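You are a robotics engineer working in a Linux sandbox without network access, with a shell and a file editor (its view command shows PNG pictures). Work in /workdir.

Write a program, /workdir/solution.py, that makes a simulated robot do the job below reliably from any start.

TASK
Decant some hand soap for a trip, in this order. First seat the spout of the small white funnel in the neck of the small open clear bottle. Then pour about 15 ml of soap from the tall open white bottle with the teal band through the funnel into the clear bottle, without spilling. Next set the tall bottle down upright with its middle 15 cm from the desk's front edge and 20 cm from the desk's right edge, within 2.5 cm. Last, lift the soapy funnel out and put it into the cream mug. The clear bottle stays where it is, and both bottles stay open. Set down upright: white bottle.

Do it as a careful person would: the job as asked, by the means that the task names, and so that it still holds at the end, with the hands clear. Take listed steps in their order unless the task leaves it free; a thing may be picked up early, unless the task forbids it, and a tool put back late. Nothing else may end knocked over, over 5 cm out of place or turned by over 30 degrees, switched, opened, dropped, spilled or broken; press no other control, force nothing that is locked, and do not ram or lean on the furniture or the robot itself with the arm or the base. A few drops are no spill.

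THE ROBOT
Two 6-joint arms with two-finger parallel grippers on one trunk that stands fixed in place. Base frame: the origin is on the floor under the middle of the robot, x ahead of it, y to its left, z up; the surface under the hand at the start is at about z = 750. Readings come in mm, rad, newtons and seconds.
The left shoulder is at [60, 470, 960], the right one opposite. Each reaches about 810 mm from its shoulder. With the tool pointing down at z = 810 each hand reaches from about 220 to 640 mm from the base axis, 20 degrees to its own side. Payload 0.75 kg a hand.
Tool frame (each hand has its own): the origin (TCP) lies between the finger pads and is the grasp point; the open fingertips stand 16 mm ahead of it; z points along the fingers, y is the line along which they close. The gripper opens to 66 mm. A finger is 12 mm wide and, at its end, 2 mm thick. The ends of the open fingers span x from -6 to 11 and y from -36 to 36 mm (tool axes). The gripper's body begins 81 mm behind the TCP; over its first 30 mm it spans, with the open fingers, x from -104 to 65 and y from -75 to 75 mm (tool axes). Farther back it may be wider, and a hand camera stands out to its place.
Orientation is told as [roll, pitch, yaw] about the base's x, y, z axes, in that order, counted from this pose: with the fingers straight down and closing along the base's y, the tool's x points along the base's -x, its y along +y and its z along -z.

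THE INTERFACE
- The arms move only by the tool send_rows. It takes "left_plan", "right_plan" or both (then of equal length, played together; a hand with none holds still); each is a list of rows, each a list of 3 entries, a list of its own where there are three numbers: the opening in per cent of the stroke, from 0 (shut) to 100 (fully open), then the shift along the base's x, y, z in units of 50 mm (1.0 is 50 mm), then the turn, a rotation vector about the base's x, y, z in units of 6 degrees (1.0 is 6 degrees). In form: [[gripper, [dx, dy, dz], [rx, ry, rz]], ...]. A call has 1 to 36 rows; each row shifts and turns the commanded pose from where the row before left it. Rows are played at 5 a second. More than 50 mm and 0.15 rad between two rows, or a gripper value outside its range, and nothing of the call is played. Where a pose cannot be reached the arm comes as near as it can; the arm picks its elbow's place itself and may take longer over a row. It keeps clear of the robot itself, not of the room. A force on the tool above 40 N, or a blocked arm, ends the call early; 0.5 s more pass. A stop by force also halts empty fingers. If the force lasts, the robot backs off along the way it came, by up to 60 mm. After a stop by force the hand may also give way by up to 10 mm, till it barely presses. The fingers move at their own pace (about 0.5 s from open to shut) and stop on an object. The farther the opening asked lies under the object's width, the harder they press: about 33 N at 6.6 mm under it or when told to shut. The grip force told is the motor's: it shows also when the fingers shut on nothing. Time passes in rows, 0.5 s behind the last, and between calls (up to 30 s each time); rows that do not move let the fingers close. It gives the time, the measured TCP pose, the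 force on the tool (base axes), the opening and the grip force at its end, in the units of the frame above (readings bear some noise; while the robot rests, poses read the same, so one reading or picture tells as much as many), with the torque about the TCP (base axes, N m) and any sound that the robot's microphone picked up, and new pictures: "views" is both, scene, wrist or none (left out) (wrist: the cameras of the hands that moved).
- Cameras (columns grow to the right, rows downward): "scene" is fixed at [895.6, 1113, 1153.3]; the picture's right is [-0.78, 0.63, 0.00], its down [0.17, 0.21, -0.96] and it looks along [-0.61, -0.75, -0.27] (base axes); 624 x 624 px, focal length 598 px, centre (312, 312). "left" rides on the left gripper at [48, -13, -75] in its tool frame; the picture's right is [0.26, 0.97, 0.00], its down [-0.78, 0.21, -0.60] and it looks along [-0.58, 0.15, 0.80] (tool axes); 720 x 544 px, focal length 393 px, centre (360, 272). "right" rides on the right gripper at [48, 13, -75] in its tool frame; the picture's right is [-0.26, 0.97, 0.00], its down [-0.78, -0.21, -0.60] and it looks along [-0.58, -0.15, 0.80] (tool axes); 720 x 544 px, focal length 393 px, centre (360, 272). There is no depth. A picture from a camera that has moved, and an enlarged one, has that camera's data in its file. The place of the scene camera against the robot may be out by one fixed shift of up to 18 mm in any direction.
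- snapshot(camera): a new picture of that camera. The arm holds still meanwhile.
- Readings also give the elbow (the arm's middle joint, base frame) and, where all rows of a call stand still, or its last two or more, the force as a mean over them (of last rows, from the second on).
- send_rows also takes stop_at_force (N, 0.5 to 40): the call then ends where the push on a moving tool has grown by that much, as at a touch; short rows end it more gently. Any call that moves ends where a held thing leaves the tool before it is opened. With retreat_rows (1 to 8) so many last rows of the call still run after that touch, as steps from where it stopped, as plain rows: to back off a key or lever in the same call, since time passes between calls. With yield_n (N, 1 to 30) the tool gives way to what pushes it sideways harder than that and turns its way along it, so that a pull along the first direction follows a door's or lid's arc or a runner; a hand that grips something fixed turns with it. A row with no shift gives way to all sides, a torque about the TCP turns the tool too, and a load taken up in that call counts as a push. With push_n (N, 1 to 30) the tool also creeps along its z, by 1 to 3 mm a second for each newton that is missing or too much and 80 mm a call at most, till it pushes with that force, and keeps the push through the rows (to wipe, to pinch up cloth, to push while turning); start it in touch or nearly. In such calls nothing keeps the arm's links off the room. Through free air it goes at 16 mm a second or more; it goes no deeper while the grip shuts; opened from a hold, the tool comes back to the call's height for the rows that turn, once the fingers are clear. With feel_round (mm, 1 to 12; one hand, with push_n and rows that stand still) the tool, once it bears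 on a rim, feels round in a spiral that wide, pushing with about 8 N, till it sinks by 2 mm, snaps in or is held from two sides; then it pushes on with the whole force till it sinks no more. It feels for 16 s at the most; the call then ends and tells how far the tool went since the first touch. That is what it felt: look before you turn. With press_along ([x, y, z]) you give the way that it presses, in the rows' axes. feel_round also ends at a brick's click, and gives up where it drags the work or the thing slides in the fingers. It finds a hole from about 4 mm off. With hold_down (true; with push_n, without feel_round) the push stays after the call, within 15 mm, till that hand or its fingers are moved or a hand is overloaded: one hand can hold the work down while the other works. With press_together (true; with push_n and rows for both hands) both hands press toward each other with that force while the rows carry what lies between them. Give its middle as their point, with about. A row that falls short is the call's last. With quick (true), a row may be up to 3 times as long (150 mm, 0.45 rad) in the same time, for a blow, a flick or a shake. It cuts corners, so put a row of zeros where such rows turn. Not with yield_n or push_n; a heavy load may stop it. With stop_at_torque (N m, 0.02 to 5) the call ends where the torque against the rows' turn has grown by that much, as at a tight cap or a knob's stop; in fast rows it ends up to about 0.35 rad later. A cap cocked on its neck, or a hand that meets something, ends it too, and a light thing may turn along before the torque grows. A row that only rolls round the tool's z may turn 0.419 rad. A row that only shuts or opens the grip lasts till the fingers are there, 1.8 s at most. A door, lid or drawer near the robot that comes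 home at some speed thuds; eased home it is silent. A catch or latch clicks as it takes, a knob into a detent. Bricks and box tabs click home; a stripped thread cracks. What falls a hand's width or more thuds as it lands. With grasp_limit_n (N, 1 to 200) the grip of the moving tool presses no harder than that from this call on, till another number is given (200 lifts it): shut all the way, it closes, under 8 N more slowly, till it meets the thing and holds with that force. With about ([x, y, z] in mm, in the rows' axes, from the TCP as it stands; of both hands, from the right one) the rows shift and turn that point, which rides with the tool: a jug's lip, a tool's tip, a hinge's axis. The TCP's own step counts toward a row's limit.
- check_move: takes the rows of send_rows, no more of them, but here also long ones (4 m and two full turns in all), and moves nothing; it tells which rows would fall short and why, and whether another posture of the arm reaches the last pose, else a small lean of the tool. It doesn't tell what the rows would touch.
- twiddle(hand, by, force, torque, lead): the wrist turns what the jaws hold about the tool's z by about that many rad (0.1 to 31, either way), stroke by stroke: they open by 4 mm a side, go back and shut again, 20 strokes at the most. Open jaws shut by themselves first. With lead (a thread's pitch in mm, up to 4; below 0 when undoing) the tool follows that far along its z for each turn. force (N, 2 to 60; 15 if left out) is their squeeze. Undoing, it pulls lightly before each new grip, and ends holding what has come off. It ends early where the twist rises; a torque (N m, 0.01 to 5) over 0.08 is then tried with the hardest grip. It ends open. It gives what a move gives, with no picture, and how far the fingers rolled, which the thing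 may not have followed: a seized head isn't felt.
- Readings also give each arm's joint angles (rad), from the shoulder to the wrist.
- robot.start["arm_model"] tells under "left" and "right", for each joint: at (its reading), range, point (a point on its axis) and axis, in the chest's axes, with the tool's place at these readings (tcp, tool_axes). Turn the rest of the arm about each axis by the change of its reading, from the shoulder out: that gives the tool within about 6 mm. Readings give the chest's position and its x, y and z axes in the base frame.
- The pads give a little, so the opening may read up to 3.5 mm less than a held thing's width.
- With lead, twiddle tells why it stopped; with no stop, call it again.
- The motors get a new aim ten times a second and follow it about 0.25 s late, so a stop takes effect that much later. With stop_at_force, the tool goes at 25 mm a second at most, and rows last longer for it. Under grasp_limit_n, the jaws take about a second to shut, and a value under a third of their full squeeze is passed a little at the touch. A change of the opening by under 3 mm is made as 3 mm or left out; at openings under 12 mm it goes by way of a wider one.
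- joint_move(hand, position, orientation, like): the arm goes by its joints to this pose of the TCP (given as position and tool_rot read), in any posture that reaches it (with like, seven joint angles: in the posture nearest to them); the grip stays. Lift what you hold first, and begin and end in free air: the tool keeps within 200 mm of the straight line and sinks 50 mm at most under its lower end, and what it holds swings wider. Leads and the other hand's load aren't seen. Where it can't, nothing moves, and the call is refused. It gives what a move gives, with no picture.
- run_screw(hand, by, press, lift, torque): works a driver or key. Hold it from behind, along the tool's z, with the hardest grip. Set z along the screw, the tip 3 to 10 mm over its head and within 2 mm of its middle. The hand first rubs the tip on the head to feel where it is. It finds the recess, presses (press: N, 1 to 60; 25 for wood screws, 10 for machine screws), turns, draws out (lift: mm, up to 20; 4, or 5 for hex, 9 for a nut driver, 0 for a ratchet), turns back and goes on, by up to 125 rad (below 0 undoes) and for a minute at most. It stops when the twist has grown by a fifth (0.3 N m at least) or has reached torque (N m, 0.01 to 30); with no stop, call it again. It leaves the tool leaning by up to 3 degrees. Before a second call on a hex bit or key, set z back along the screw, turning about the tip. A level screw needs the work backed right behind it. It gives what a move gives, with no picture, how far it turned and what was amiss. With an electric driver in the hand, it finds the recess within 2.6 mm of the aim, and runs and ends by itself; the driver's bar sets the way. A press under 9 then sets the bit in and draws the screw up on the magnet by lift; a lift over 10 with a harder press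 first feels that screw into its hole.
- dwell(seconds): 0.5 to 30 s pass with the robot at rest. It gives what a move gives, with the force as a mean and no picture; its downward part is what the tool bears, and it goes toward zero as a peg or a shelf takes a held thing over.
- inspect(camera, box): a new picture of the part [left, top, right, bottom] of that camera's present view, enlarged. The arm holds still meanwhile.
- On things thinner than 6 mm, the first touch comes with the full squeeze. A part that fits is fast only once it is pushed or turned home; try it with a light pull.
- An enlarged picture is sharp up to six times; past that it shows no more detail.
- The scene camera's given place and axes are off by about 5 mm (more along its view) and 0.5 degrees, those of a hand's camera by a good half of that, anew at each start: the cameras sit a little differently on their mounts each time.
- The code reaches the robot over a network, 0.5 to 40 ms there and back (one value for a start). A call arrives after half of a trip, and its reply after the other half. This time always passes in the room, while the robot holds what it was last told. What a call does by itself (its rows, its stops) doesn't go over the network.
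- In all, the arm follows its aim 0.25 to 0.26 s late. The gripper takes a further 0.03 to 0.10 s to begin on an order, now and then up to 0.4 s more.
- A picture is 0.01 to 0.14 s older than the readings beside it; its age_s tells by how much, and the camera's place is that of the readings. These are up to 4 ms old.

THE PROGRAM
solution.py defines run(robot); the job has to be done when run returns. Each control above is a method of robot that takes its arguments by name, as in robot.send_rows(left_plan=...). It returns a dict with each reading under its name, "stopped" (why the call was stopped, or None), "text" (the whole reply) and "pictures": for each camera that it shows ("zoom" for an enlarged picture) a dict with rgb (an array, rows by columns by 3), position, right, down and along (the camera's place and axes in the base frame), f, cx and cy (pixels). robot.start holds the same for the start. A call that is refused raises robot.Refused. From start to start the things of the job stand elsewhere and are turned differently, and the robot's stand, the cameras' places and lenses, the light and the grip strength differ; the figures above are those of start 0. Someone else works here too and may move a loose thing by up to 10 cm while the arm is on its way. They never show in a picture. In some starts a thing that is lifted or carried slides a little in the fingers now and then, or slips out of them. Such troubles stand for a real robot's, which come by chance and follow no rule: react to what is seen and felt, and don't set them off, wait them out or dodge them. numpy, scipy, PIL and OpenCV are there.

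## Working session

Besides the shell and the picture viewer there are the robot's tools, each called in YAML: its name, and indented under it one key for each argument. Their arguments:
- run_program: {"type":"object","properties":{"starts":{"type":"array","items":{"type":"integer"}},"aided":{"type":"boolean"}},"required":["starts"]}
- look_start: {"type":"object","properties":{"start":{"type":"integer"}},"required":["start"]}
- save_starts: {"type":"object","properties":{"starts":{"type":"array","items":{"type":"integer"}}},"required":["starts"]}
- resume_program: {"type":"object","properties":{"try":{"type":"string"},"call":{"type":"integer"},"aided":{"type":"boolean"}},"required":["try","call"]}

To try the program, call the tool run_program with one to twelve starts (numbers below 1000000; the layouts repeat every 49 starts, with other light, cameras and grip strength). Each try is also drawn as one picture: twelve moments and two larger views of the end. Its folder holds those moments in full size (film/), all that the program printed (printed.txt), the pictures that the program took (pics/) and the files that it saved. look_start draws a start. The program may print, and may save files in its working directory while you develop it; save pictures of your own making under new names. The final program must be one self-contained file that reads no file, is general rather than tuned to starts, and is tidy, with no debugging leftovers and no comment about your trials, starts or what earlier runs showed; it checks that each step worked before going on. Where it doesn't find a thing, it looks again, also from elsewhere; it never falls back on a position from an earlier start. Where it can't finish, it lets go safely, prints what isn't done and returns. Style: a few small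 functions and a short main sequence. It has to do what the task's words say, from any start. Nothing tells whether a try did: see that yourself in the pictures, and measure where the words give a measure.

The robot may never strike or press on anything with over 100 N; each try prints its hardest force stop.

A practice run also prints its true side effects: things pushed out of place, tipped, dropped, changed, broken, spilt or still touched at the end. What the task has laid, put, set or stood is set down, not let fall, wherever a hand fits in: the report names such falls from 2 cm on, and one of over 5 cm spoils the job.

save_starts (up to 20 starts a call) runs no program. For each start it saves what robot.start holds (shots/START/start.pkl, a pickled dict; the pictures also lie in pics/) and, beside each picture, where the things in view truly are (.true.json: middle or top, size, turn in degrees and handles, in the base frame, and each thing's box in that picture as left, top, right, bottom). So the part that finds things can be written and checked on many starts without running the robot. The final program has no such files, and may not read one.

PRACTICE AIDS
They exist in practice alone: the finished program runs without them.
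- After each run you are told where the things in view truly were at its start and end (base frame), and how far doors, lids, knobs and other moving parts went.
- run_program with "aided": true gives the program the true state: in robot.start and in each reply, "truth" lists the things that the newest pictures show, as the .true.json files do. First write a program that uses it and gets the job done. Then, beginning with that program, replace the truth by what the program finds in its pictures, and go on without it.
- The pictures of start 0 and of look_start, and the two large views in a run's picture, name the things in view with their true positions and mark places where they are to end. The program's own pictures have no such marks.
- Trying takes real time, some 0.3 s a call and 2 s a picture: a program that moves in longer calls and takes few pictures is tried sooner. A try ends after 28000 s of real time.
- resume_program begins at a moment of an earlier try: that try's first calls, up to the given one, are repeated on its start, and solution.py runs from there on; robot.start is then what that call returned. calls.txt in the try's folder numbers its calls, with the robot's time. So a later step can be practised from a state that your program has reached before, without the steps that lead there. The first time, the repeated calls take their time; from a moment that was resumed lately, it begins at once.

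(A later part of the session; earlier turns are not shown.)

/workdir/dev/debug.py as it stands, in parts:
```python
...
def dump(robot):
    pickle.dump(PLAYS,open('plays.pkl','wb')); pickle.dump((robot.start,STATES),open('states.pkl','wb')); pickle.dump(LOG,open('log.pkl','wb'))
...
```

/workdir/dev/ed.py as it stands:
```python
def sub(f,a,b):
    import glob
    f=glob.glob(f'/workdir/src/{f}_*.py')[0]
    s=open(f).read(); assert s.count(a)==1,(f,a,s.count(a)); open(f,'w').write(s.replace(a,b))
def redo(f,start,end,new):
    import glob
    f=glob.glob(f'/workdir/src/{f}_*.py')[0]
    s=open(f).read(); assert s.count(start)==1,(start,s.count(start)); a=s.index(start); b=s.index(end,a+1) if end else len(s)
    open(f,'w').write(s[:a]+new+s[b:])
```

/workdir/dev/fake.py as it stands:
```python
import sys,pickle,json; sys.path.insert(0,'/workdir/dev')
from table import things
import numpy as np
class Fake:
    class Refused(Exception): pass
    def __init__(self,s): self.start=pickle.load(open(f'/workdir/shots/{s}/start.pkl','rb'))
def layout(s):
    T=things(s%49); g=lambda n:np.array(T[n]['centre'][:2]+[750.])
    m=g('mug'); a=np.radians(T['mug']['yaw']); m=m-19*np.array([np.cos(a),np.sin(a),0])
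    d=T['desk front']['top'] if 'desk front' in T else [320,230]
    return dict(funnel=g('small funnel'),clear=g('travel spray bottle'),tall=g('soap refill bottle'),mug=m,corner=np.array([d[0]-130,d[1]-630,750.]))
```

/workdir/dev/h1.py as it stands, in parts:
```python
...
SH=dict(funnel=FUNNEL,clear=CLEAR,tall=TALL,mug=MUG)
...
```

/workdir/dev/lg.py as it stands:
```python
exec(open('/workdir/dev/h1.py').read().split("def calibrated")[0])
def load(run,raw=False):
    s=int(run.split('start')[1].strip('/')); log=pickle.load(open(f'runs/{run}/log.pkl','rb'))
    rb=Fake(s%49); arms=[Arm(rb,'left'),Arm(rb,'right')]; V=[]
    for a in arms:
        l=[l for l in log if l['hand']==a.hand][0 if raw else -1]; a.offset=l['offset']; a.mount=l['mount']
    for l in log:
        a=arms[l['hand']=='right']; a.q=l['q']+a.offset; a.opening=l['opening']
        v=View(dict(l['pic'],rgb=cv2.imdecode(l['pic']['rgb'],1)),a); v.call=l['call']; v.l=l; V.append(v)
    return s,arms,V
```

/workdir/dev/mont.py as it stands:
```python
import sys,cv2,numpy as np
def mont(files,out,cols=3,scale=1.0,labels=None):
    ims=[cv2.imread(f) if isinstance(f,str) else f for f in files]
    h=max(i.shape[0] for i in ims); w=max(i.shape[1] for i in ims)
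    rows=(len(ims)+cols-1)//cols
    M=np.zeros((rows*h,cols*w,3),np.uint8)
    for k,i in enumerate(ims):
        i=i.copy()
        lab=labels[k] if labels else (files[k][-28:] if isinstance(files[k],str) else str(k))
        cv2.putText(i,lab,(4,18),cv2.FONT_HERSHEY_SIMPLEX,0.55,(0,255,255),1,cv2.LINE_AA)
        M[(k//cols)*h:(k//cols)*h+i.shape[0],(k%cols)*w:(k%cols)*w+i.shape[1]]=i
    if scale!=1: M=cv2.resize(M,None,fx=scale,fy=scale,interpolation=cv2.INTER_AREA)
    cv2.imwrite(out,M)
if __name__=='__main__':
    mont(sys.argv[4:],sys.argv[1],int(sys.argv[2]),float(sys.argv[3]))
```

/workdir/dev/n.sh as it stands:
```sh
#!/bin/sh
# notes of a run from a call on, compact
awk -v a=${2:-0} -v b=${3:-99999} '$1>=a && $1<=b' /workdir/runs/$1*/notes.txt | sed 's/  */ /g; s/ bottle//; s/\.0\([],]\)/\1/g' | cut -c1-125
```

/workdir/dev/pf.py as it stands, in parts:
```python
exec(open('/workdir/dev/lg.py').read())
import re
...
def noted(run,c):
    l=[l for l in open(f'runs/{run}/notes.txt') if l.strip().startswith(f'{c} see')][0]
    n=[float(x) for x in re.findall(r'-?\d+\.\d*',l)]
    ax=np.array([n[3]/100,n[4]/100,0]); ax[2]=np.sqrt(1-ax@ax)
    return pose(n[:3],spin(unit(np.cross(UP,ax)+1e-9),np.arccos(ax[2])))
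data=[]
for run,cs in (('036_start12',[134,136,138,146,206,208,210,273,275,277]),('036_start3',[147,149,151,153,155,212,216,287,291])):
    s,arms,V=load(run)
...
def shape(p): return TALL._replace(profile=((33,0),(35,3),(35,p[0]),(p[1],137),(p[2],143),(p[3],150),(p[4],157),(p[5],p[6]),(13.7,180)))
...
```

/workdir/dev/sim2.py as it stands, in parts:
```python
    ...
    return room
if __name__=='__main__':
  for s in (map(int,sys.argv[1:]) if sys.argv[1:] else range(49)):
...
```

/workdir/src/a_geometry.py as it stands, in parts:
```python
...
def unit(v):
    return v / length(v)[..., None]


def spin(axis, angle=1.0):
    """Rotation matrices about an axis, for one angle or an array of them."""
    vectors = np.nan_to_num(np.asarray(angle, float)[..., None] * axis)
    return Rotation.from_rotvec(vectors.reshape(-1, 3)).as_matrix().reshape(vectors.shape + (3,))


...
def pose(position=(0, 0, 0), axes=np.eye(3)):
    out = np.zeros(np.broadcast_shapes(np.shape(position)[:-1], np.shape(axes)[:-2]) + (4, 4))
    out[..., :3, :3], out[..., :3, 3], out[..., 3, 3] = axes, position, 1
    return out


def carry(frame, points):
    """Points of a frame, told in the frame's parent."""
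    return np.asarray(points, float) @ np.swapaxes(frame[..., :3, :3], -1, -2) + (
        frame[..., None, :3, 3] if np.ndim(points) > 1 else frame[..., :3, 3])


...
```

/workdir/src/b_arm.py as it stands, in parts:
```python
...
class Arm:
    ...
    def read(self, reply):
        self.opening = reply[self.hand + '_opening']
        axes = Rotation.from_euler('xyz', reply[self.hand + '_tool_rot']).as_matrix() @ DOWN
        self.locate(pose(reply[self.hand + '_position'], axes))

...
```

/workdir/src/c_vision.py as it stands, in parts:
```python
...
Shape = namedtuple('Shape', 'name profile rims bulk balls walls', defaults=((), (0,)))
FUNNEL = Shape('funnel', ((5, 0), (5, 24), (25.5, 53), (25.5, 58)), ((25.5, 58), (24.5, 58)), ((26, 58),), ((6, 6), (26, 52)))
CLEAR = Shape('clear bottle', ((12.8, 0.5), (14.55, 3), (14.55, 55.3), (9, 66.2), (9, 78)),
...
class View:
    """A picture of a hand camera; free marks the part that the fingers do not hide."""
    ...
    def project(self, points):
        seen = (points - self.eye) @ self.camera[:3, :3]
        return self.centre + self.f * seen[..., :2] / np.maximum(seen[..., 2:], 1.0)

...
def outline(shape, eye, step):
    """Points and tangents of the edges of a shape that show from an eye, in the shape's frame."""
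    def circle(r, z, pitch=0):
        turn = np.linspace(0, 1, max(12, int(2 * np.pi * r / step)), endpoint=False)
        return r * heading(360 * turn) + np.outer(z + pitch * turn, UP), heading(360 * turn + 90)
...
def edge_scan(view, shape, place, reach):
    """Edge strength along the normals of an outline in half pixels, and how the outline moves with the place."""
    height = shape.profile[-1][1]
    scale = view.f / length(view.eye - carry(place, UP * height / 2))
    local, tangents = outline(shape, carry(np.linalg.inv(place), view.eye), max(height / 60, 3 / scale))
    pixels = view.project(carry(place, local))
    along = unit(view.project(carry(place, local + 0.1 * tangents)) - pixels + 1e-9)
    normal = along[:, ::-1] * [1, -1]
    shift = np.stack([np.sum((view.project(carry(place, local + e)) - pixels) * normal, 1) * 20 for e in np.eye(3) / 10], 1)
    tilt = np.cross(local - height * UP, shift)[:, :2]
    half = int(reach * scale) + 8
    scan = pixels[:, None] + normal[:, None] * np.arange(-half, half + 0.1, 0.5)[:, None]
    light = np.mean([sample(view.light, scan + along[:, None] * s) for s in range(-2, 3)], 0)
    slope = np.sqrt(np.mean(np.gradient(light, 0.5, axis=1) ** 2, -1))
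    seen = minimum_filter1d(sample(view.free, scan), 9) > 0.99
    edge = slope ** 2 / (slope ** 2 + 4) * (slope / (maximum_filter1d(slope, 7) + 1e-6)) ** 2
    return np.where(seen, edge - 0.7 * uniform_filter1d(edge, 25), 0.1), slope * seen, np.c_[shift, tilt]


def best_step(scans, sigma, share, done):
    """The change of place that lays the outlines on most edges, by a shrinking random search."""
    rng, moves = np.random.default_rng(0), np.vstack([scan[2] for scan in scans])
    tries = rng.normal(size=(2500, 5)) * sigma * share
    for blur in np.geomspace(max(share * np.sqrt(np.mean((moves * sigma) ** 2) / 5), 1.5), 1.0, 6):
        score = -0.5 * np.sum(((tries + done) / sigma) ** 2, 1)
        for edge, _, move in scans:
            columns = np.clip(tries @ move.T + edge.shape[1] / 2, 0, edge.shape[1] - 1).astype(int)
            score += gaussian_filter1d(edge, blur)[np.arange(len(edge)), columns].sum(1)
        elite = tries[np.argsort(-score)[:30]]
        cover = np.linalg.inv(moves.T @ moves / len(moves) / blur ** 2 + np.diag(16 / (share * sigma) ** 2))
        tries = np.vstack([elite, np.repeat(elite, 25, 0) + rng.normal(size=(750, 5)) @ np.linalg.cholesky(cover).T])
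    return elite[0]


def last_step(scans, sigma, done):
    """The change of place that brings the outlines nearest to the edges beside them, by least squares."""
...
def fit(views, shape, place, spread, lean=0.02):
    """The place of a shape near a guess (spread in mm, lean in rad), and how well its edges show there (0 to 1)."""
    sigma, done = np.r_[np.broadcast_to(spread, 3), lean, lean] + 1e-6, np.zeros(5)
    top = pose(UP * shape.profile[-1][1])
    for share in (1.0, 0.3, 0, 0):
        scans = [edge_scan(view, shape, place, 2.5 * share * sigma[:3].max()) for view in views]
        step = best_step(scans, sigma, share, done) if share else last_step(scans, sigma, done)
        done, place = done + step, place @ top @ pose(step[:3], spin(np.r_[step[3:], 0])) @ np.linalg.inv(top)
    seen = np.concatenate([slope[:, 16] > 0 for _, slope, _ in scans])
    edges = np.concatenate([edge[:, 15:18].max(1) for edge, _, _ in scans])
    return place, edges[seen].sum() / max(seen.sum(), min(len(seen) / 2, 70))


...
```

View /workdir/dev/m.png

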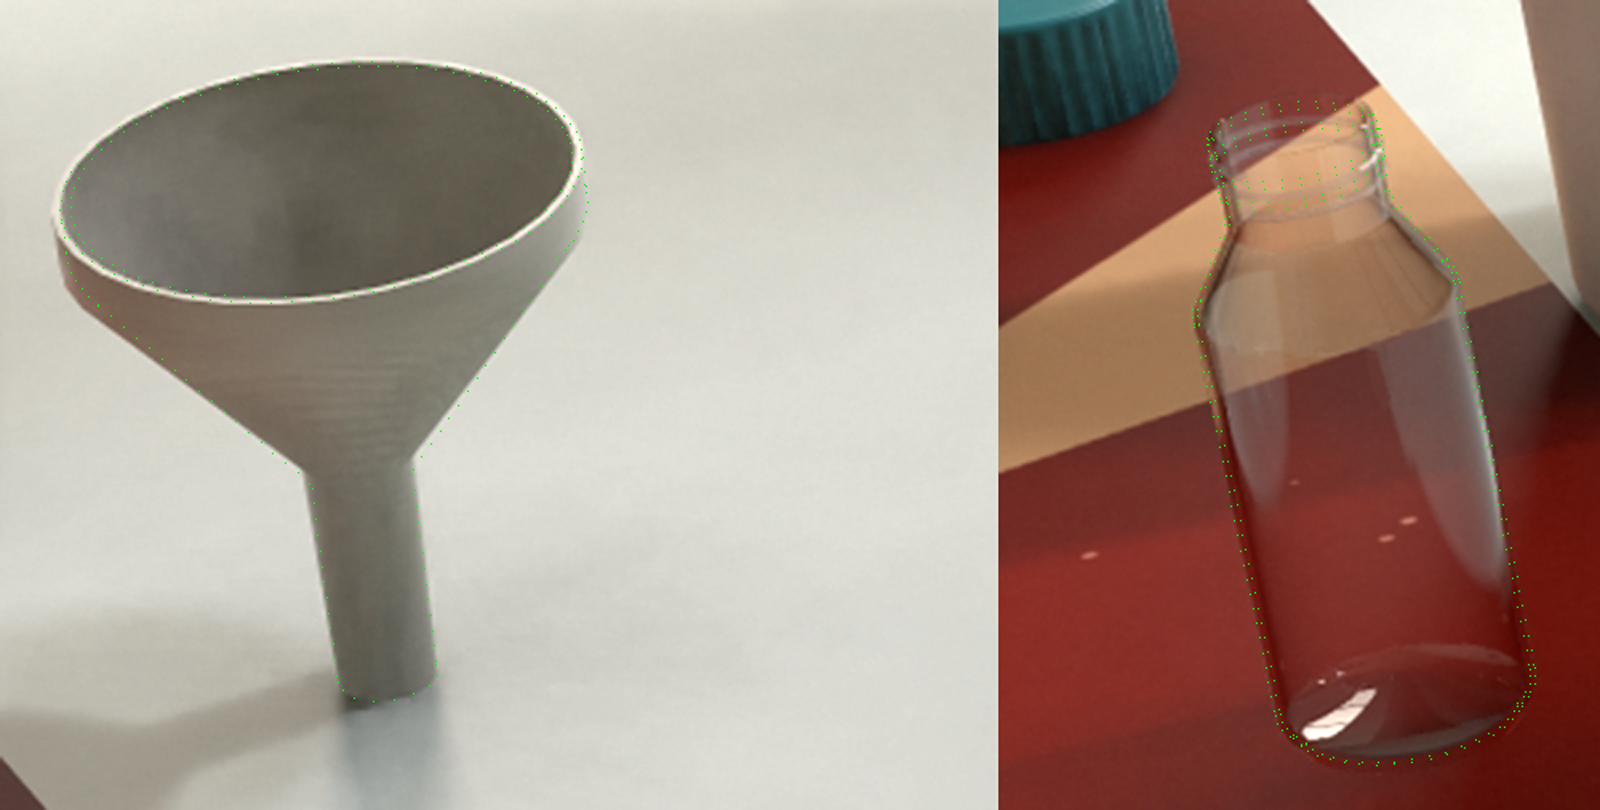

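```bash
cd /workdir; cat > dev/pf4.py <<'E'
exec(open('/workdir/dev/lg.py').read())
import re
def noted(run,c):
    l=[l for l in open(f'runs/{run}/notes.txt') if l.strip().startswith(f'{c} see')][0]
    n=[float(x) for x in re.findall(r'-?\d+\.\d*',l)]
    ax=np.array([n[3]/100,n[4]/100,0]); ax[2]=np.sqrt(1-ax@ax)
    return pose(n[:3],spin(unit(np.cross(UP,ax)+1e-9),np.arccos(ax[2])))
if __name__=='__main__':
  F2=FUNNEL._replace(profile=((4.8,0),(5.4,25.3),(25.5,51.5),(25.5,58)))
  F3=F2._replace(rims=((25.5,58),(24.7,58)))
  for run,cs,shs in (('036_start12',[69,73,83,88,95,99,113,128,227],(FUNNEL,F2,F3)),('036_start3',[33,37,41,49,56,60,62,144,165],(FUNNEL,F2,F3)),('036_start12',[132,134,136,138,146,157,161,165,212,223],(TALL,)),('036_start3',[147,151,155,161,170,224,235],(TALL,))):
    s,arms,V=load(run)
    for c in cs:
        v=[v for v in V if v.call==c][0]; P=noted(run,c); o=f'{c} '
        for sh in shs:
            Q,sc=fit([v],sh,P,4,.03); o+=f'{carry(Q,(172 if sh is TALL else 0)*UP)} {100*Q[:2,2]} {sc:.2f} | '
        print(re.sub(' +',' ',o))
E
python3 dev/pf4.py
```

```text
69 [413.2 152.2 757.8] [-29.5 -88.4] 0.58 | [413.3 151.4 754.9] [-29.2 -88.4] 0.63 | [413.3 151.4 755. ] [-29.2 -88.4] 0.66 | 
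73 [413.8 151.5 754.7] [-29.4 -88.4] 0.45 | [413.2 151.9 755.4] [-29.3 -88.2] 0.67 | [413.2 151.9 755.4] [-29.3 -88.2] 0.67 | 
83 [413.6 152.9 757. ] [-29.4 -88.6] 0.52 | [413.3 151.7 755.5] [-29.2 -87.9] 0.69 | [413.3 151.7 755.5] [-29.2 -87.9] 0.69 | 
88 [414.4 151.2 793.4] [-29.2 -88.3] 0.53 | [414.4 151. 793.3] [-30. -88.2] 0.78 | [414.4 151. 793.3] [-30. -88.2] 0.78 | 
95 [ 515.3 -130.4 847.2] [-0.1 -0.2] 0.42 | [ 515.3 -130.4 847.2] [-0. -0.2] 0.43 | [ 517. -130.5 846.9] [-0.4 -0.2] 0.44 | 
99 [ 520.7 -133. 846.6] [-0.1 -1. ] 0.49 | [ 521. -130.8 846. ] [-0.4 -1.5] 0.53 | [ 521. -131. 846.1] [-0.3 -1.2] 0.56 | 
113 [ 522.2 -128.2 830. ] [ 1.1 -3. ] 0.51 | [ 522.8 -126.2 829.2] [ 0.7 -3.1] 0.54 | [ 522.2 -126.5 829.5] [ 1.4 -3.3] 0.56 | 
128 [ 521.3 -132.8 804. ] [ 1.1 -2.1] 0.61 | [ 521.3 -132.7 803.9] [ 1. -2.1] 0.62 | [ 521.3 -131.9 803.6] [ 1.1 -2.1] 0.63 | 
227 [ 521.3 -118.9 806.9] [ 1.3 -1.7] 0.56 | [ 521.8 -121.1 806.2] [ 1.3 -1. ] 0.59 | [ 521.9 -121.6 806.2] [ 1.4 -0.6] 0.59 | 
33 [428.4 53.3 753.3] [-0.5 0.3] 0.58 | [428.5 53.3 753.3] [-0.5 0.3] 0.59 | [429. 53.6 752.8] [-0.5 0.3] 0.60 | 
37 [430.1 54.3 754. ] [-0.4 0.4] 0.58 | [430.2 54.4 753.9] [-0.4 0.3] 0.61 | [430.4 54.5 753.6] [-0.4 0.4] 0.63 | 
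41 [431. 55. 752.9] [-0.7 0.3] 0.56 | [431. 55. 752.9] [-0.7 0.3] 0.57 | [431.1 55.1 752.9] [-0.5 0.4] 0.59 | 
49 [431.2 55.6 789.6] [-0.6 -1.1] 0.57 | [432.3 56.2 789.2] [-1.5 -1.3] 0.62 | [432.2 56.2 789.1] [-1.3 -1.2] 0.67 | 
56 [494.8 -25. 843.8] [ 0.6 -0.1] 0.40 | [497.9 -25.3 843.3] [0.6 0.3] 0.42 | [497.7 -25.4 843.4] [0.6 0.3] 0.46 | 
60 [497.8 -25. 845. ] [ 0.8 -0.4] 0.48 | [498.2 -22.2 844.4] [ 0.4 -0.7] 0.51 | [498.2 -22.4 844.5] [ 0.5 -0.5] 0.55 | 
62 [497.5 -24.7 841.4] [ 1.1 -1.1] 0.41 | [498. -21.9 840.8] [ 0.8 -1.4] 0.46 | [497.9 -22.5 840.9] [ 0.9 -0.9] 0.51 | 
144 [496.7 -28.3 807.7] [ 0.9 -3. ] 0.57 | [496.7 -28.3 807.7] [ 0.9 -3. ] 0.55 | [496.8 -27.9 807.5] [ 0.9 -2.7] 0.55 | 
165 [493.5 -17.7 805.8] [ 0.9 -1.7] 0.59 | [493.5 -17.8 805.8] [ 0.9 -1.7] 0.59 | [493.6 -20.3 805.1] [ 1.1 -1. ] 0.63 | 
132 [ 431.9 -215.9 919.4] [1. 1.3] 0.49 | 
134 [ 431. -216.3 919.2] [2. 1.2] 0.63 | 
136 [ 431.1 -216.3 919.8] [-0.4 1.3] 0.62 | 
138 [ 431.1 -216.1 919.7] [-2.6 1.4] 0.44 | 
146 [ 430.7 -216.2 918.7] [-2. 1.9] 0.24 | 
157 [ 431.5 -212.6 957.7] [0.4 1.8] 0.09 | 
161 [ 435.4 -220.2 966.1] [ 3.2 -0.1] 0.12 | 
165 [ 435.7 -222.2 962.8] [1.4 0.4] 0.37 | 
212 [ 430.4 -219.2 919.9] [-2. 1.] 0.34 | 
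223 [ 429.2 -219.5 954.4] [-0.6 1.7] 0.37 | 
147 [427.8 -90. 924. ] [ 2.1 -0.3] 0.67 | 
151 [429.7 -90.7 925.2] [-0.4 -0.1] 0.66 | 
155 [428.3 -91.1 924.7] [-3.1 0.1] 0.39 | 
161 [426.4 -91. 960.8] [-1.5 0.3] 0.39 | 
170 [433.9 -89.7 967.7] [-0.9 0.4] 0.33 | 
224 [426. -89.4 923.5] [-1.7 -1.2] 0.37 | 
235 [426.6 -86. 959.3] [-1.5 -1. ] 0.36 | 
```

```bash
cd /workdir; PYTHONPATH=dev python3 - <<'E'
from ed import *
sub('c',"((5, 0), (5, 24), (25.5, 53), (25.5, 58)), ((25.5, 58), (24.5, 58))","((4.8, 0), (5.4, 25.3), (25.5, 51.5), (25.5, 58)), ((25.5, 58), (24.7, 58))")
E
cat > dev/pf5.py <<'E'
__name__='x'
exec(open('/workdir/dev/pf4.py').read())
ims=[]
for run,c0,cs in(('036_start12',136,(138,146)),('036_start3',151,(155,161))):
    s,arms,V=load(run); g=lambda c:[v for v in V if v.call==c][0]
    P,sc=fit([g(c0)],TALL,noted(run,c0),4,.03)
    for c in cs:
        v=g(c); best=max((fit([v],TALL,P if c!=161 else noted(run,c),sp,ln) for sp in(1,2,3,5) for ln in(.005,.02)),key=lambda f:f[1])
        print(c,carry(P,172*UP),carry(best[0],172*UP),100*best[0][:2,2],best[1])
        im=np.clip(v.light[:,:,::-1]*1.2,0,255).astype(np.uint8).copy()
        pts,_=outline(TALL,carry(np.linalg.inv(best[0]),v.eye),3)
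        for p in v.project(carry(best[0],pts)): cv2.circle(im,tuple(np.rint(p*8).astype(int)),8,(0,0,255),-1,cv2.LINE_AA,3)
        ims.append(im[::-1,::-1]); print(v.f,v.centre)
cv2.imwrite('dev/m.png',np.vstack([np.hstack(ims[i:i+2]) for i in range(0,len(ims),2)]))
E
python3 dev/pf5.py
```

```text
138 [ 431.1 -216.3  919.8] [ 431.2 -216.1  919.7] [1.4 1. ] 0.6355133601597377
530.2 [484.9 366.2]
146 [ 431.1 -216.3  919.8] [ 430.9 -216.1  920.4] [-0.2  1.5] 0.59792787
516.6 [472.5 356.9]
155 [429.7 -90.7 925.2] [429.  -90.9 925. ] [ 0.2 -0.6] 0.7581212785508897
512.9 [469.1 354.3]
161 [429.7 -90.7 925.2] [426.5 -90.9 960.8] [-1.3  0.4] 0.38528374
499.3 [456.6 344.9]
```

View /workdir/dev/m.png

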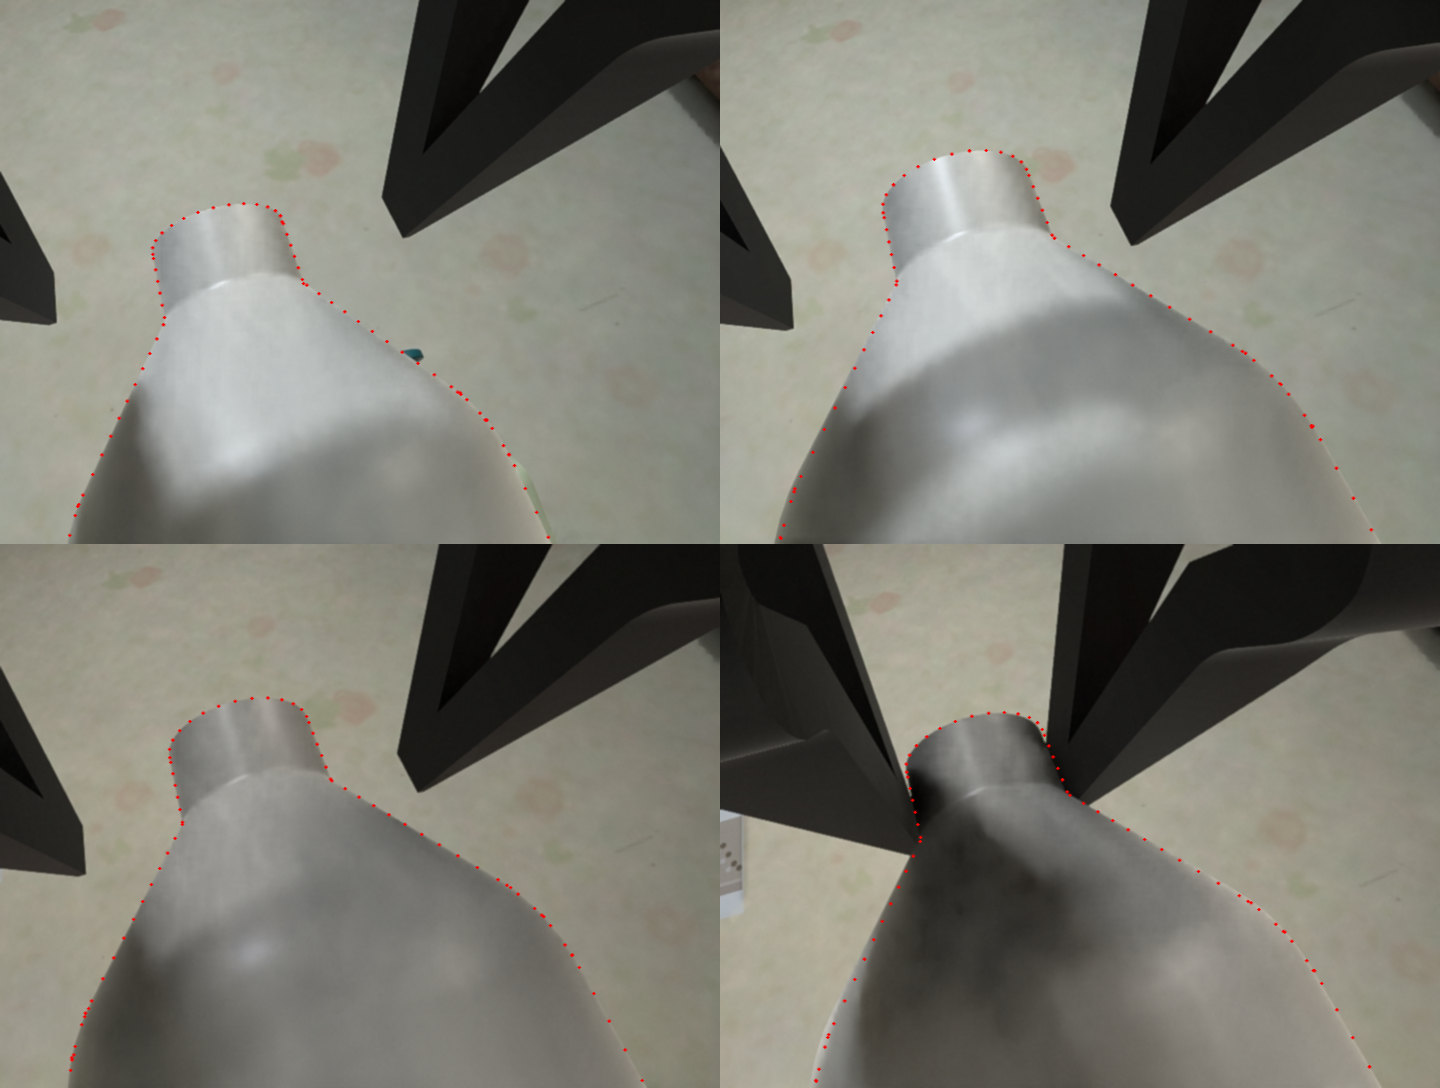

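```bash
cd /workdir; cat > dev/bench0.py <<'E'
__name__='x'
exec(open('/workdir/dev/pf4.py').read())
out=[]
for run,cs,sh in (('036_start12',[69,83,88,95,99,128,227],FUNNEL),('036_start3',[33,41,49,56,62,165],FUNNEL),('036_start12',[132,136,146,157,165,212,223],TALL),('036_start3',[147,155,161,235],TALL),('036_start3',[143,164],CLEAR),('036_start12',[127,226],CLEAR)):
    s,arms,V=load(run)
    for c in cs:
        v=[v for v in V if v.call==c][0]; P=noted(run,c); best=(P,0)
        if run=='036_start12' and c==157: P=pose([0,-3,-2])@P
        for it in range(2):
            best=max([best]+[fit([v],sh,best[0],sp,ln) for sp in(1,2,4,7) for ln in(.01,.04)],key=lambda f:f[1])
        print(run,c,sh.name,round(best[1],2),best[0][:3,3],100*best[0][:2,2],flush=True)
        del v.l; v.arm=None; out.append((vars(v),sh.name,best))
pickle.dump(out,open('dev/bench.pkl','wb'))
E
time python3 dev/bench0.py
cat > dev/bench.py <<'E'
exec(open('/workdir/dev/h1.py').read().split("def calibrated")[0])
if len(sys.argv)>1: exec(open(sys.argv[1]).read())
S={s.name:s for s in SH.values()}; rng=np.random.default_rng(1); res={}; t0=time.time(); n=0
for d,name,(P,sc) in pickle.load(open('dev/bench.pkl','rb')):
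    v=View.__new__(View); vars(v).update(d); sh=S[name]; top=pose(UP*sh.profile[-1][1]); r=[]
    for k in range(5):
        e=rng.normal(size=5)*[4,4,4,.025,.025]
        Q,s2=fit([v],sh,P@top@pose(e[:3],spin(np.r_[e[3:],0]))@np.linalg.inv(top),4,.025); n+=1
        r.append(s2/sc)
    res.setdefault(name,[]).append(r)
for k,r in res.items(): r=np.array(r); print(k,'mean %.3f'%r.mean(),'ok %.2f'%(r>.9).mean(),'bad %.2f'%(r<.6).mean(),(r>.9).sum(1))
print('time',(time.time()-t0)/n)
E
python3 dev/bench.py
```

```text
036_start12 69 funnel 0.66 [413.3 151.4 754.9] [-29.2 -88.4]
036_start12 83 funnel 0.7 [413.3 151.6 755.5] [-29.2 -87.9]
036_start12 88 funnel 0.78 [414.4 151.  793.3] [-30.  -88.1]
036_start12 95 funnel 0.45 [ 517.1 -130.6  846.9] [-0.5 -0.2]
036_start12 99 funnel 0.56 [ 520.9 -131.3  846.2] [-0.3 -1.2]
036_start12 128 funnel 0.64 [ 521.3 -131.5  803.4] [ 1.1 -2.3]
036_start12 227 funnel 0.6 [ 521.9 -121.7  806.1] [ 1.4 -0.7]
036_start3 33 funnel 0.61 [428.9  53.6 752.9] [-0.5  0.3]
036_start3 41 funnel 0.6 [431.1  55.1 752.9] [-0.6  0.4]
036_start3 49 funnel 0.68 [432.2  56.2 789.1] [-1.3 -1.2]
036_start3 56 funnel 0.46 [497.8 -25.3 843.3] [0.6 0.1]
036_start3 62 funnel 0.52 [497.9 -22.4 840.9] [ 0.9 -0.9]
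036_start3 165 funnel 0.63 [493.6 -20.2 805.1] [ 1.1 -1. ]
036_start12 132 tall bottle 0.5 [ 431.1 -218.1  747.5] [0.4 1.3]
036_start12 136 tall bottle 0.63 [ 432.  -218.8  747.9] [-0.5  1.4]
036_start12 146 tall bottle 0.57 [ 431.2 -218.9  748.2] [-0.4  1.6]
036_start12 157 tall bottle 0.45 [ 428.5 -221.9  781.4] [2.1 3.7]
036_start12 165 tall bottle 0.36 [ 432.8 -223.   790.8] [1.7 0.5]
036_start12 212 tall bottle 0.68 [ 428.3 -220.8  748. ] [1.3 0.9]
036_start12 223 tall bottle 0.43 [ 429.4 -222.7  782.6] [0.1 2. ]
036_start3 147 tall bottle 0.67 [422.5 -89.6 752.1] [ 3.3 -0.2]
036_start3 155 tall bottle 0.76 [428.6 -89.7 752.9] [ 0.1 -0.7]
036_start3 161 tall bottle 0.42 [428.8 -92.1 789.5] [-0.8  0.8]
036_start3 235 tall bottle 0.46 [426.2 -85.9 787.3] [ 0.4 -0. ]
036_start3 143 clear bottle 0.46 [497.3 -23.4 755.1] [ 0. -4.]
036_start3 164 clear bottle 0.47 [494.  -21.4 753.3] [0.4 0.2]
036_start12 127 clear bottle 0.53 [ 522.  -129.8  751.4] [-0.2 -2.3]
036_start12 226 clear bottle 0.48 [ 522.7 -122.8  754.6] [-0.6  2.2]
funnel mean 0.938 ok 0.89 bad 0.06 [5 3 5 5 4 5 5 3 5 5 3 5 5]
tall bottle mean 0.431 ok 0.15 bad 0.73 [3 1 0 0 1 1 0 2 0 0 0]
clear bottle mean 0.903 ok 0.75 bad 0.05 [4 3 5 3]
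time 0.15406449862888882
real	1m20.457s
user	2m18.715s
sys	0m3.462s
```

```bash
cd /workdir; cat > dev/vA.py <<'E'
import os
G=float(os.environ.get('G',1)); N=int(os.environ.get('N',6)); EL=int(os.environ.get('EL',30)); SHS=eval(os.environ.get('SHS','(1.0,0.3,0,0)')); B0=float(os.environ.get('B0',1))
def best_step(scans, sigma, share, done):
    rng, moves = np.random.default_rng(0), np.vstack([scan[2] for scan in scans])
    tries = rng.normal(size=(2500, 5)) * sigma * share
    for blur in np.geomspace(max(B0*share * np.sqrt(np.mean((moves * sigma) ** 2) / 5), 1.5), 1.0, N):
        score = -0.5 * np.sum(((tries + done) / sigma) ** 2, 1)/blur**G
        for edge, _, move in scans:
            columns = np.clip(tries @ move.T + edge.shape[1] / 2, 0, edge.shape[1] - 1).astype(int)
            score += gaussian_filter1d(edge, blur)[np.arange(len(edge)), columns].sum(1)
        elite = tries[np.argsort(-score)[:EL]]
        cover = np.linalg.inv(moves.T @ moves / len(moves) / blur ** 2 + np.diag(16 / (share * sigma) ** 2))
        tries = np.vstack([elite, np.repeat(elite, 25, 0) + rng.normal(size=(25*EL, 5)) @ np.linalg.cholesky(cover).T])
    return elite[0]
def fit(views, shape, place, spread, lean=0.02):
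    sigma, done = np.r_[np.broadcast_to(spread, 3), lean, lean] + 1e-6, np.zeros(5)
    top = pose(UP * shape.profile[-1][1])
    for share in SHS:
        scans = [edge_scan(view, shape, place, 2.5 * share * sigma[:3].max()) for view in views]
        step = best_step(scans, sigma, share, done) if share else last_step(scans, sigma, done)
        done, place = done + step, place @ top @ pose(step[:3], spin(np.r_[step[3:], 0])) @ np.linalg.inv(top)
    seen = np.concatenate([slope[:, 16] > 0 for _, slope, _ in scans])
    edges = np.concatenate([edge[:, 15:18].max(1) for edge, _, _ in scans])
    return place, edges[seen].sum() / max(seen.sum(), min(len(seen) / 2, 70))
E
export OMP_NUM_THREADS=1 OPENBLAS_NUM_THREADS=1
(for e in "G=1" "G=1 B0=0.5" "G=1 B0=.5 SHS=(1,.6,.25,0,0) N=8"; do echo $e; env $e python3 dev/bench.py dev/vA.py; done > /tmp/a.txt &
for e in "G=1.5" "G=1 B0=.3 EL=80" "G=1 B0=.3 EL=80 SHS=(1,1,.3,0,0)"; do echo $e; env $e python3 dev/bench.py dev/vA.py; done > /tmp/b.txt; wait); cat /tmp/a.txt /tmp/b.txt
```

```text
G=1
funnel mean 0.951 ok 0.92 bad 0.05 [5 3 5 5 4 5 5 5 5 5 3 5 5]
tall bottle mean 0.570 ok 0.29 bad 0.56 [4 5 0 0 1 0 2 4 0 0 0]
clear bottle mean 0.927 ok 0.80 bad 0.05 [4 3 5 4]
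time 0.14607355764933994
G=1 B0=0.5
funnel mean 0.946 ok 0.91 bad 0.06 [5 3 5 5 4 5 5 3 5 5 4 5 5]
tall bottle mean 0.591 ok 0.25 bad 0.51 [4 2 1 0 1 0 0 5 0 1 0]
clear bottle mean 0.898 ok 0.80 bad 0.05 [4 3 4 5]
time 0.12286956821169172
G=1 B0=.5 SHS=(1,.6,.25,0,0) N=8
funnel mean 0.968 ok 0.95 bad 0.03 [5 4 5 5 4 5 5 5 5 5 4 5 5]
tall bottle mean 0.630 ok 0.29 bad 0.40 [4 0 2 0 1 0 0 5 2 2 0]
clear bottle mean 0.932 ok 0.85 bad 0.05 [4 3 5 5]
time 0.24261341265269687
G=1.5
funnel mean 0.947 ok 0.92 bad 0.05 [5 4 5 5 4 5 5 4 5 5 3 5 5]
tall bottle mean 0.534 ok 0.20 bad 0.64 [4 1 0 0 1 0 1 4 0 0 0]
clear bottle mean 0.908 ok 0.75 bad 0.00 [4 2 4 5]
time 0.1597025615828378
G=1 B0=.3 EL=80
funnel mean 0.950 ok 0.91 bad 0.06 [5 3 5 5 4 5 5 3 5 5 4 5 5]
tall bottle mean 0.764 ok 0.49 bad 0.29 [5 4 3 2 2 1 1 5 1 1 2]
clear bottle mean 0.912 ok 0.80 bad 0.05 [4 3 5 4]
time 0.1716764347893851
G=1 B0=.3 EL=80 SHS=(1,1,.3,0,0)
funnel mean 0.970 ok 0.97 bad 0.03 [5 5 5 5 4 5 5 5 5 5 4 5 5]
tall bottle mean 0.713 ok 0.45 bad 0.33 [5 5 3 1 1 0 0 5 2 3 0]
clear bottle mean 0.930 ok 0.85 bad 0.05 [4 3 5 5]
time 0.34128852912357877
```

```bash
cd /workdir; cat > dev/bench2.py <<'E'
exec(open('/workdir/dev/h1.py').read().split("def calibrated")[0])
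exec(open('dev/vA.py').read())
S={s.name:s for s in SH.values()}; rng=np.random.default_rng(1)
B=pickle.load(open('dev/bench.pkl','rb')); ims=[]
for i in (15,18,21):
    d,name,(P,sc)=B[i]; v=View.__new__(View); vars(v).update(d); sh=S[name]; top=pose(UP*sh.profile[-1][1])
    for k in range(2):
        e=rng.normal(size=5)*[4,4,4,.025,.025]; sigma=np.array([4,4,4,.025,.025])
        Q=P@top@pose(e[:3],spin(np.r_[e[3:],0]))@np.linalg.inv(top)
        scan=edge_scan(v,sh,Q,10); edge,slope,move=scan; st=best_step([scan],sigma,1,np.zeros(5))
        f=lambda s,b:gaussian_filter1d(edge,b)[np.arange(len(edge)),np.clip(move@s+edge.shape[1]/2,0,edge.shape[1]-1).astype(int)].sum()
        print(i,edge.shape,(slope[:,edge.shape[1]//2]>0).sum(),'true',-e*[1,1,1,100,100],[round(f(-e,b),1) for b in(1,3,10,25)],'found',st*[1,1,1,100,100],[round(f(st,b),1) for b in(1,3,10,25)])
        keep=np.flatnonzero((slope>0).any(1)); im=np.dstack([np.clip(edge[keep]*400+40,0,255).astype(np.uint8)]*3)
        for s,col in((-e,(0,255,0)),(st,(0,0,255))):
            im[np.arange(len(keep)),np.clip((move@s)[keep]+edge.shape[1]/2,0,edge.shape[1]-1).astype(int)]=col
        ims.append(cv2.resize(im,(520,500),interpolation=cv2.INTER_NEAREST))
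cv2.imwrite('dev/m.png',np.vstack([np.hstack(ims[:3]),np.hstack(ims[3:])]))
E
python3 dev/bench2.py
```

```text
15 (184, 257) 70 true [-1.4 -3.3 -1.3  3.3 -2.3] [np.float32(27.8), np.float32(22.1), np.float32(15.9), np.float32(14.0)] found [ 1.9 -2.4  0.5  0.5 -0.4] [np.float32(22.8), np.float32(18.8), np.float32(15.5), np.float32(14.1)]
15 (182, 253) 70 true [-1.8  2.1 -2.3 -0.9 -0.7] [np.float32(32.1), np.float32(23.2), np.float32(15.5), np.float32(13.8)] found [ 0.4  1.8 -0.8 -0.3 -1.7] [np.float32(29.5), np.float32(21.1), np.float32(15.5), np.float32(14.0)]
18 (184, 249) 67 true [-0.1 -2.2  2.9  0.4  1.2] [np.float32(30.4), np.float32(22.2), np.float32(15.2), np.float32(13.7)] found [-4.7 -3.1  0.   0.2 -2.7] [np.float32(23.3), np.float32(18.6), np.float32(14.9), np.float32(13.8)]
18 (184, 245) 71 true [-2.4 -0.2  1.2  2.   0.6] [np.float32(37.7), np.float32(26.7), np.float32(15.7), np.float32(13.7)] found [-2.3 -0.1 -2.4  1.2 -1. ] [np.float32(22.0), np.float32(17.0), np.float32(13.7), np.float32(13.5)]
21 (185, 241) 77 true [-0.   1.1 -5.2 -2.5  6.8] [np.float32(36.5), np.float32(25.2), np.float32(15.3), np.float32(13.3)] found [ 6.9  0.9  0.4 -0.7  0.7] [np.float32(24.4), np.float32(18.5), np.float32(14.5), np.float32(13.3)]
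21 (183, 265) 69 true [ 7.6  0.7  1.7 -0.5 -0.5] [np.float32(21.5), np.float32(21.3), np.float32(15.9), np.float32(13.7)] found [ 6.1  0.7  0.9 -0.5 -0.1] [np.float32(31.8), np.float32(23.5), np.float32(15.5), np.float32(13.6)]
```

View /workdir/dev/m.png

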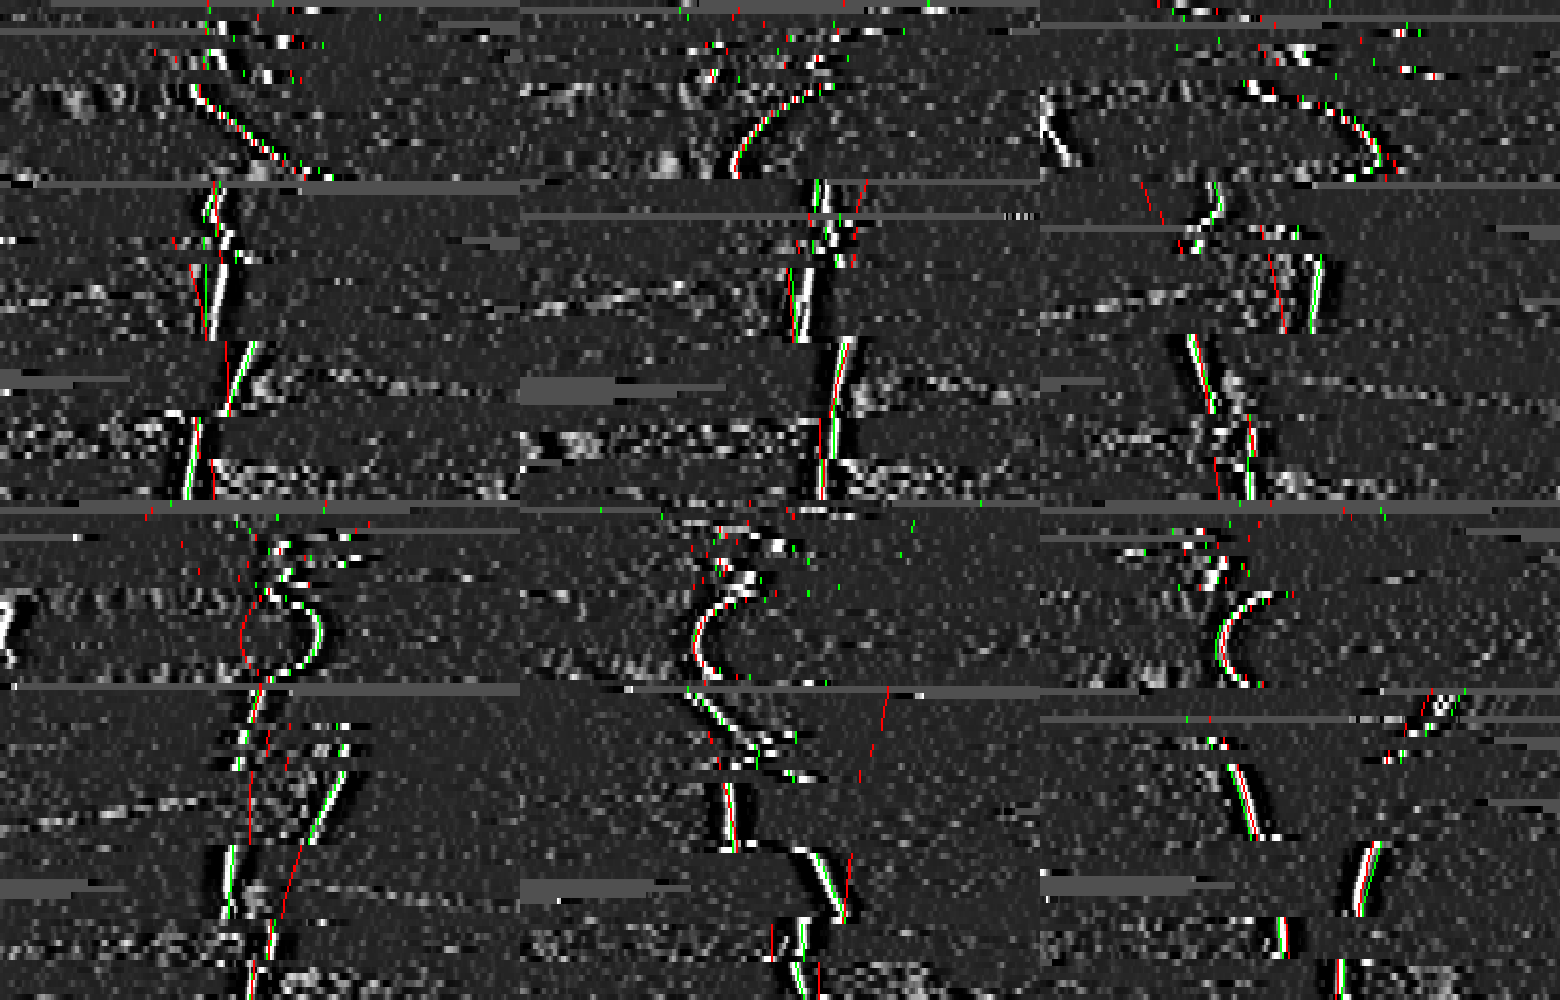

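```bash
cd /workdir; python3 - <<'E'
s=open('dev/vA.py').read()
s=s.replace("    rng, moves =","    scans = [[part[np.mean(scan[1] > 0, 1) > 0.3] for part in scan] for scan in scans]\n    rng, moves =")
s=s.replace("np.diag(16 /","np.diag(CV /").replace("import os","import os\nCV=float(os.environ.get('CV',16))")
open('dev/vA.py','w').write(s)
E
export OMP_NUM_THREADS=1 OPENBLAS_NUM_THREADS=1
(for e in "G=1" "G=0" "G=1 B0=0.5" "G=1 B0=.5 CV=4 SHS=(1,.5,0,0) N=8"; do echo $e; env $e python3 dev/bench.py dev/vA.py; done > /tmp/a.txt &
for e in "G=1 B0=.5 CV=4 EL=60" "G=1 B0=.5 EL=60 CV=4 SHS=(1,.6,.25,0,0)" "G=1 CV=4 N=10"; do echo $e; env $e python3 dev/bench.py dev/vA.py; done > /tmp/b.txt; wait); cat /tmp/a.txt /tmp/b.txt
```

```text
G=1
funnel mean 0.954 ok 0.94 bad 0.05 [5 4 5 5 4 5 5 5 5 5 3 5 5]
tall bottle mean 1.033 ok 0.84 bad 0.07 [5 4 5 5 5 3 3 5 4 5 2]
clear bottle mean 0.927 ok 0.80 bad 0.05 [4 3 5 4]
time 0.09799486058098929
G=0
funnel mean 0.939 ok 0.89 bad 0.06 [5 3 5 5 4 5 5 3 5 5 3 5 5]
tall bottle mean 0.975 ok 0.80 bad 0.15 [5 4 5 3 5 3 4 5 3 5 2]
clear bottle mean 0.903 ok 0.75 bad 0.05 [4 3 5 3]
time 0.11042602062225342
G=1 B0=0.5
funnel mean 0.948 ok 0.91 bad 0.05 [5 3 5 5 4 5 5 3 5 5 4 5 5]
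tall bottle mean 1.033 ok 0.80 bad 0.13 [5 4 5 3 5 3 4 5 3 5 2]
clear bottle mean 0.898 ok 0.80 bad 0.05 [4 3 4 5]
time 0.1192695072719029
G=1 B0=.5 CV=4 SHS=(1,.5,0,0) N=8
funnel mean 0.963 ok 0.94 bad 0.03 [5 4 5 5 4 5 5 4 5 5 4 5 5]
tall bottle mean 1.082 ok 0.91 bad 0.05 [5 4 5 5 5 3 5 5 5 5 3]
clear bottle mean 0.936 ok 0.85 bad 0.00 [4 3 5 5]
time 0.1486651233264378
G=1 B0=.5 CV=4 EL=60
funnel mean 0.957 ok 0.94 bad 0.03 [5 4 5 5 4 5 5 4 5 5 4 5 5]
tall bottle mean 1.087 ok 0.89 bad 0.04 [4 5 5 4 5 4 5 5 5 5 2]
clear bottle mean 0.924 ok 0.85 bad 0.05 [4 3 5 5]
time 0.12490349667412894
G=1 B0=.5 EL=60 CV=4 SHS=(1,.6,.25,0,0)
funnel mean 0.971 ok 0.97 bad 0.03 [5 5 5 5 4 5 5 5 5 5 4 5 5]
tall bottle mean 1.135 ok 0.96 bad 0.02 [5 5 5 5 5 5 5 5 5 5 3]
clear bottle mean 0.947 ok 0.90 bad 0.00 [4 4 5 5]
time 0.21829685313361033
G=1 CV=4 N=10
funnel mean 0.955 ok 0.94 bad 0.05 [5 4 5 5 4 5 5 5 5 5 3 5 5]
tall bottle mean 1.096 ok 0.89 bad 0.05 [5 5 5 5 5 3 3 5 4 5 4]
clear bottle mean 0.918 ok 0.80 bad 0.00 [4 3 4 5]
time 0.15796880381447928
```

```bash
cd /workdir; PYTHONPATH=dev python3 - <<'E'
from ed import *
sub('c',"""    return np.where(seen, edge - 0.7 * uniform_filter1d(edge, 25), 0.1), slope * seen, np.c_[shift, tilt]
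""","""    parts = np.where(seen, edge - 0.7 * uniform_filter1d(edge, 25), 0.1), slope * seen, np.c_[shift, tilt]
    return [part[seen.mean(1) > 0.3] for part in parts]
""")
sub('c',"max(share * np.sqrt(np.mean((moves * sigma) ** 2) / 5), 1.5), 1.0, 6)","max(share * np.sqrt(np.mean((moves * sigma) ** 2) / 20), 1.5), 1.0, 6)")
sub('c',"** 2, 1)\n        for edge","** 2, 1) / blur\n        for edge")
sub('c',"[:30]]","[:60]]")
sub('c',"np.diag(16 /","np.diag(4 /")
sub('c',"size=(750, 5)","size=(1500, 5)")
sub('c',"(1.0, 0.3, 0, 0):","(1.0, 0.6, 0.25, 0, 0):")
sub('c',"""for view in views]
        step = best""","""for view in views]
        if sum(len(scan[0]) for scan in scans) < 10:
            return place, 0.0
        step = best""")
sub('c',"max(seen.sum(), min(len(seen) / 2, 70))","max(seen.sum(), 70)")
E
OMP_NUM_THREADS=1 python3 dev/bench.py; sh dev/n.sh 032_start3 150 | grep -v search | cut -c1-90 | tail -50; sh dev/n.sh 032_start12 | tail -8
```

```text
funnel mean 0.971 ok 0.97 bad 0.03 [5 5 5 5 4 5 5 5 5 5 4 5 5]
tall bottle mean 1.135 ok 0.96 bad 0.02 [5 5 5 5 5 5 5 5 5 5 3]
clear bottle mean 0.947 ok 0.90 bad 0.00 [4 4 5 5]
time 0.1807104025568281
193 true tall [504, -110, 900] 78
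194 lip [ 0.8 -3.4 42.3] [0.3 0.1 1.9] 0.59
195 true tall [503, -111, 899] 80
196 dip 90 0.00 0.00
197 true tall [503, -111, 901] 81
198 lip [-0.3 -5.2 35. ] [-0.5 -0.7 -3. ] 0.64
199 true tall [504, -110, 904] 81
200 dip 92 0.00 0.00
201 true tall [504, -110, 907] 83
202 lip [ 0.9 -4.2 39.4] [ 0.2 -0.1 0.3] 0.65
203 true tall [502, -109, 909] 83
204 dip 94 0.00 0.00
205 true tall [503, -109, 910] 84
206 lip [ 0.1 -3.4 40.9] [-0.1 0.2 0.7] 0.65
207 true tall [503, -110, 909] 86
208 dip 96 3.40 3.40
209 true tall [504, -109, 909] 85
210 lip [ 0.4 -3.6 39.1] [-0.1 -0.1 1.1] 0.62
211 true tall [503, -110, 912] 85
212 dip 96.35 0.00 3.40
213 true tall [504, -109, 912] 86
214 lip [-1.3 -3.7 41.9] [-1.8 -0. 0.9] 0.63
215 true funnel [496, -21, 831] 2
215 true tall [505, -108, 911] 88
216 dip 98.15 12.36 15.76
217 true tall [509, -95, 893] 5
217 DONE pour
218 true tall [509, -96, 893] 5
219 true tall [334, -141, 885] 5
220 see right tall [ 339.1 -148.5 803.6] ax[-0.5 -1.3] 0.02
220 TROUBLE set_down the tall is not where it was
221 true tall [333, -142, 885] 5
223 true tall [422, -82, 864] 4
224 see right tall [428.7 -90.1 785.1] ax[-1.4 0.7] 0.08
224 TROUBLE set_down the tall is not where it was
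225 true tall [422, -82, 864] 5
226 true tall [422, -81, 864] 5
227 true tall [425, -79, 877] 5
228 see right tall [431.2 -85.1 797.4] ax[-0.7 -1.5] 0.05
228 TROUBLE set_down the tall is not where it was
229 true tall [425, -79, 878] 5
230 true tall [426, -78, 878] 5
231 true tall [425, -79, 876] 5
232 see right tall [431.9 -85.7 796. ] ax[-0.7 -1.1] 0.05
232 TROUBLE set_down the tall is not where it was
233 true tall [425, -79, 875] 5
234 true tall [425, -80, 874] 5
235 true tall [425, -80, 872] 4
236 see right tall [429.8 -88.4 792.1] ax[-0.5 0.4] 0.03
236 TROUBLE set_down the tall is not where it was
659 true tall [433, -217, 882] 1
660 see right tall [ 432.1 -217.4 792. ] ax[ 1.1 -0.3] 0.19
660 TROUBLE pour the tall is not where it was
662 true tall [433, -217, 883] 1
663 true tall [433, -216, 888] 1
664 true tall [433, -215, 888] 1
664 see right tall [ 434.8 -216.4 798. ] ax[-0.3 -0.4] 0.17
664 TROUBLE pour the tall is not where it was
```

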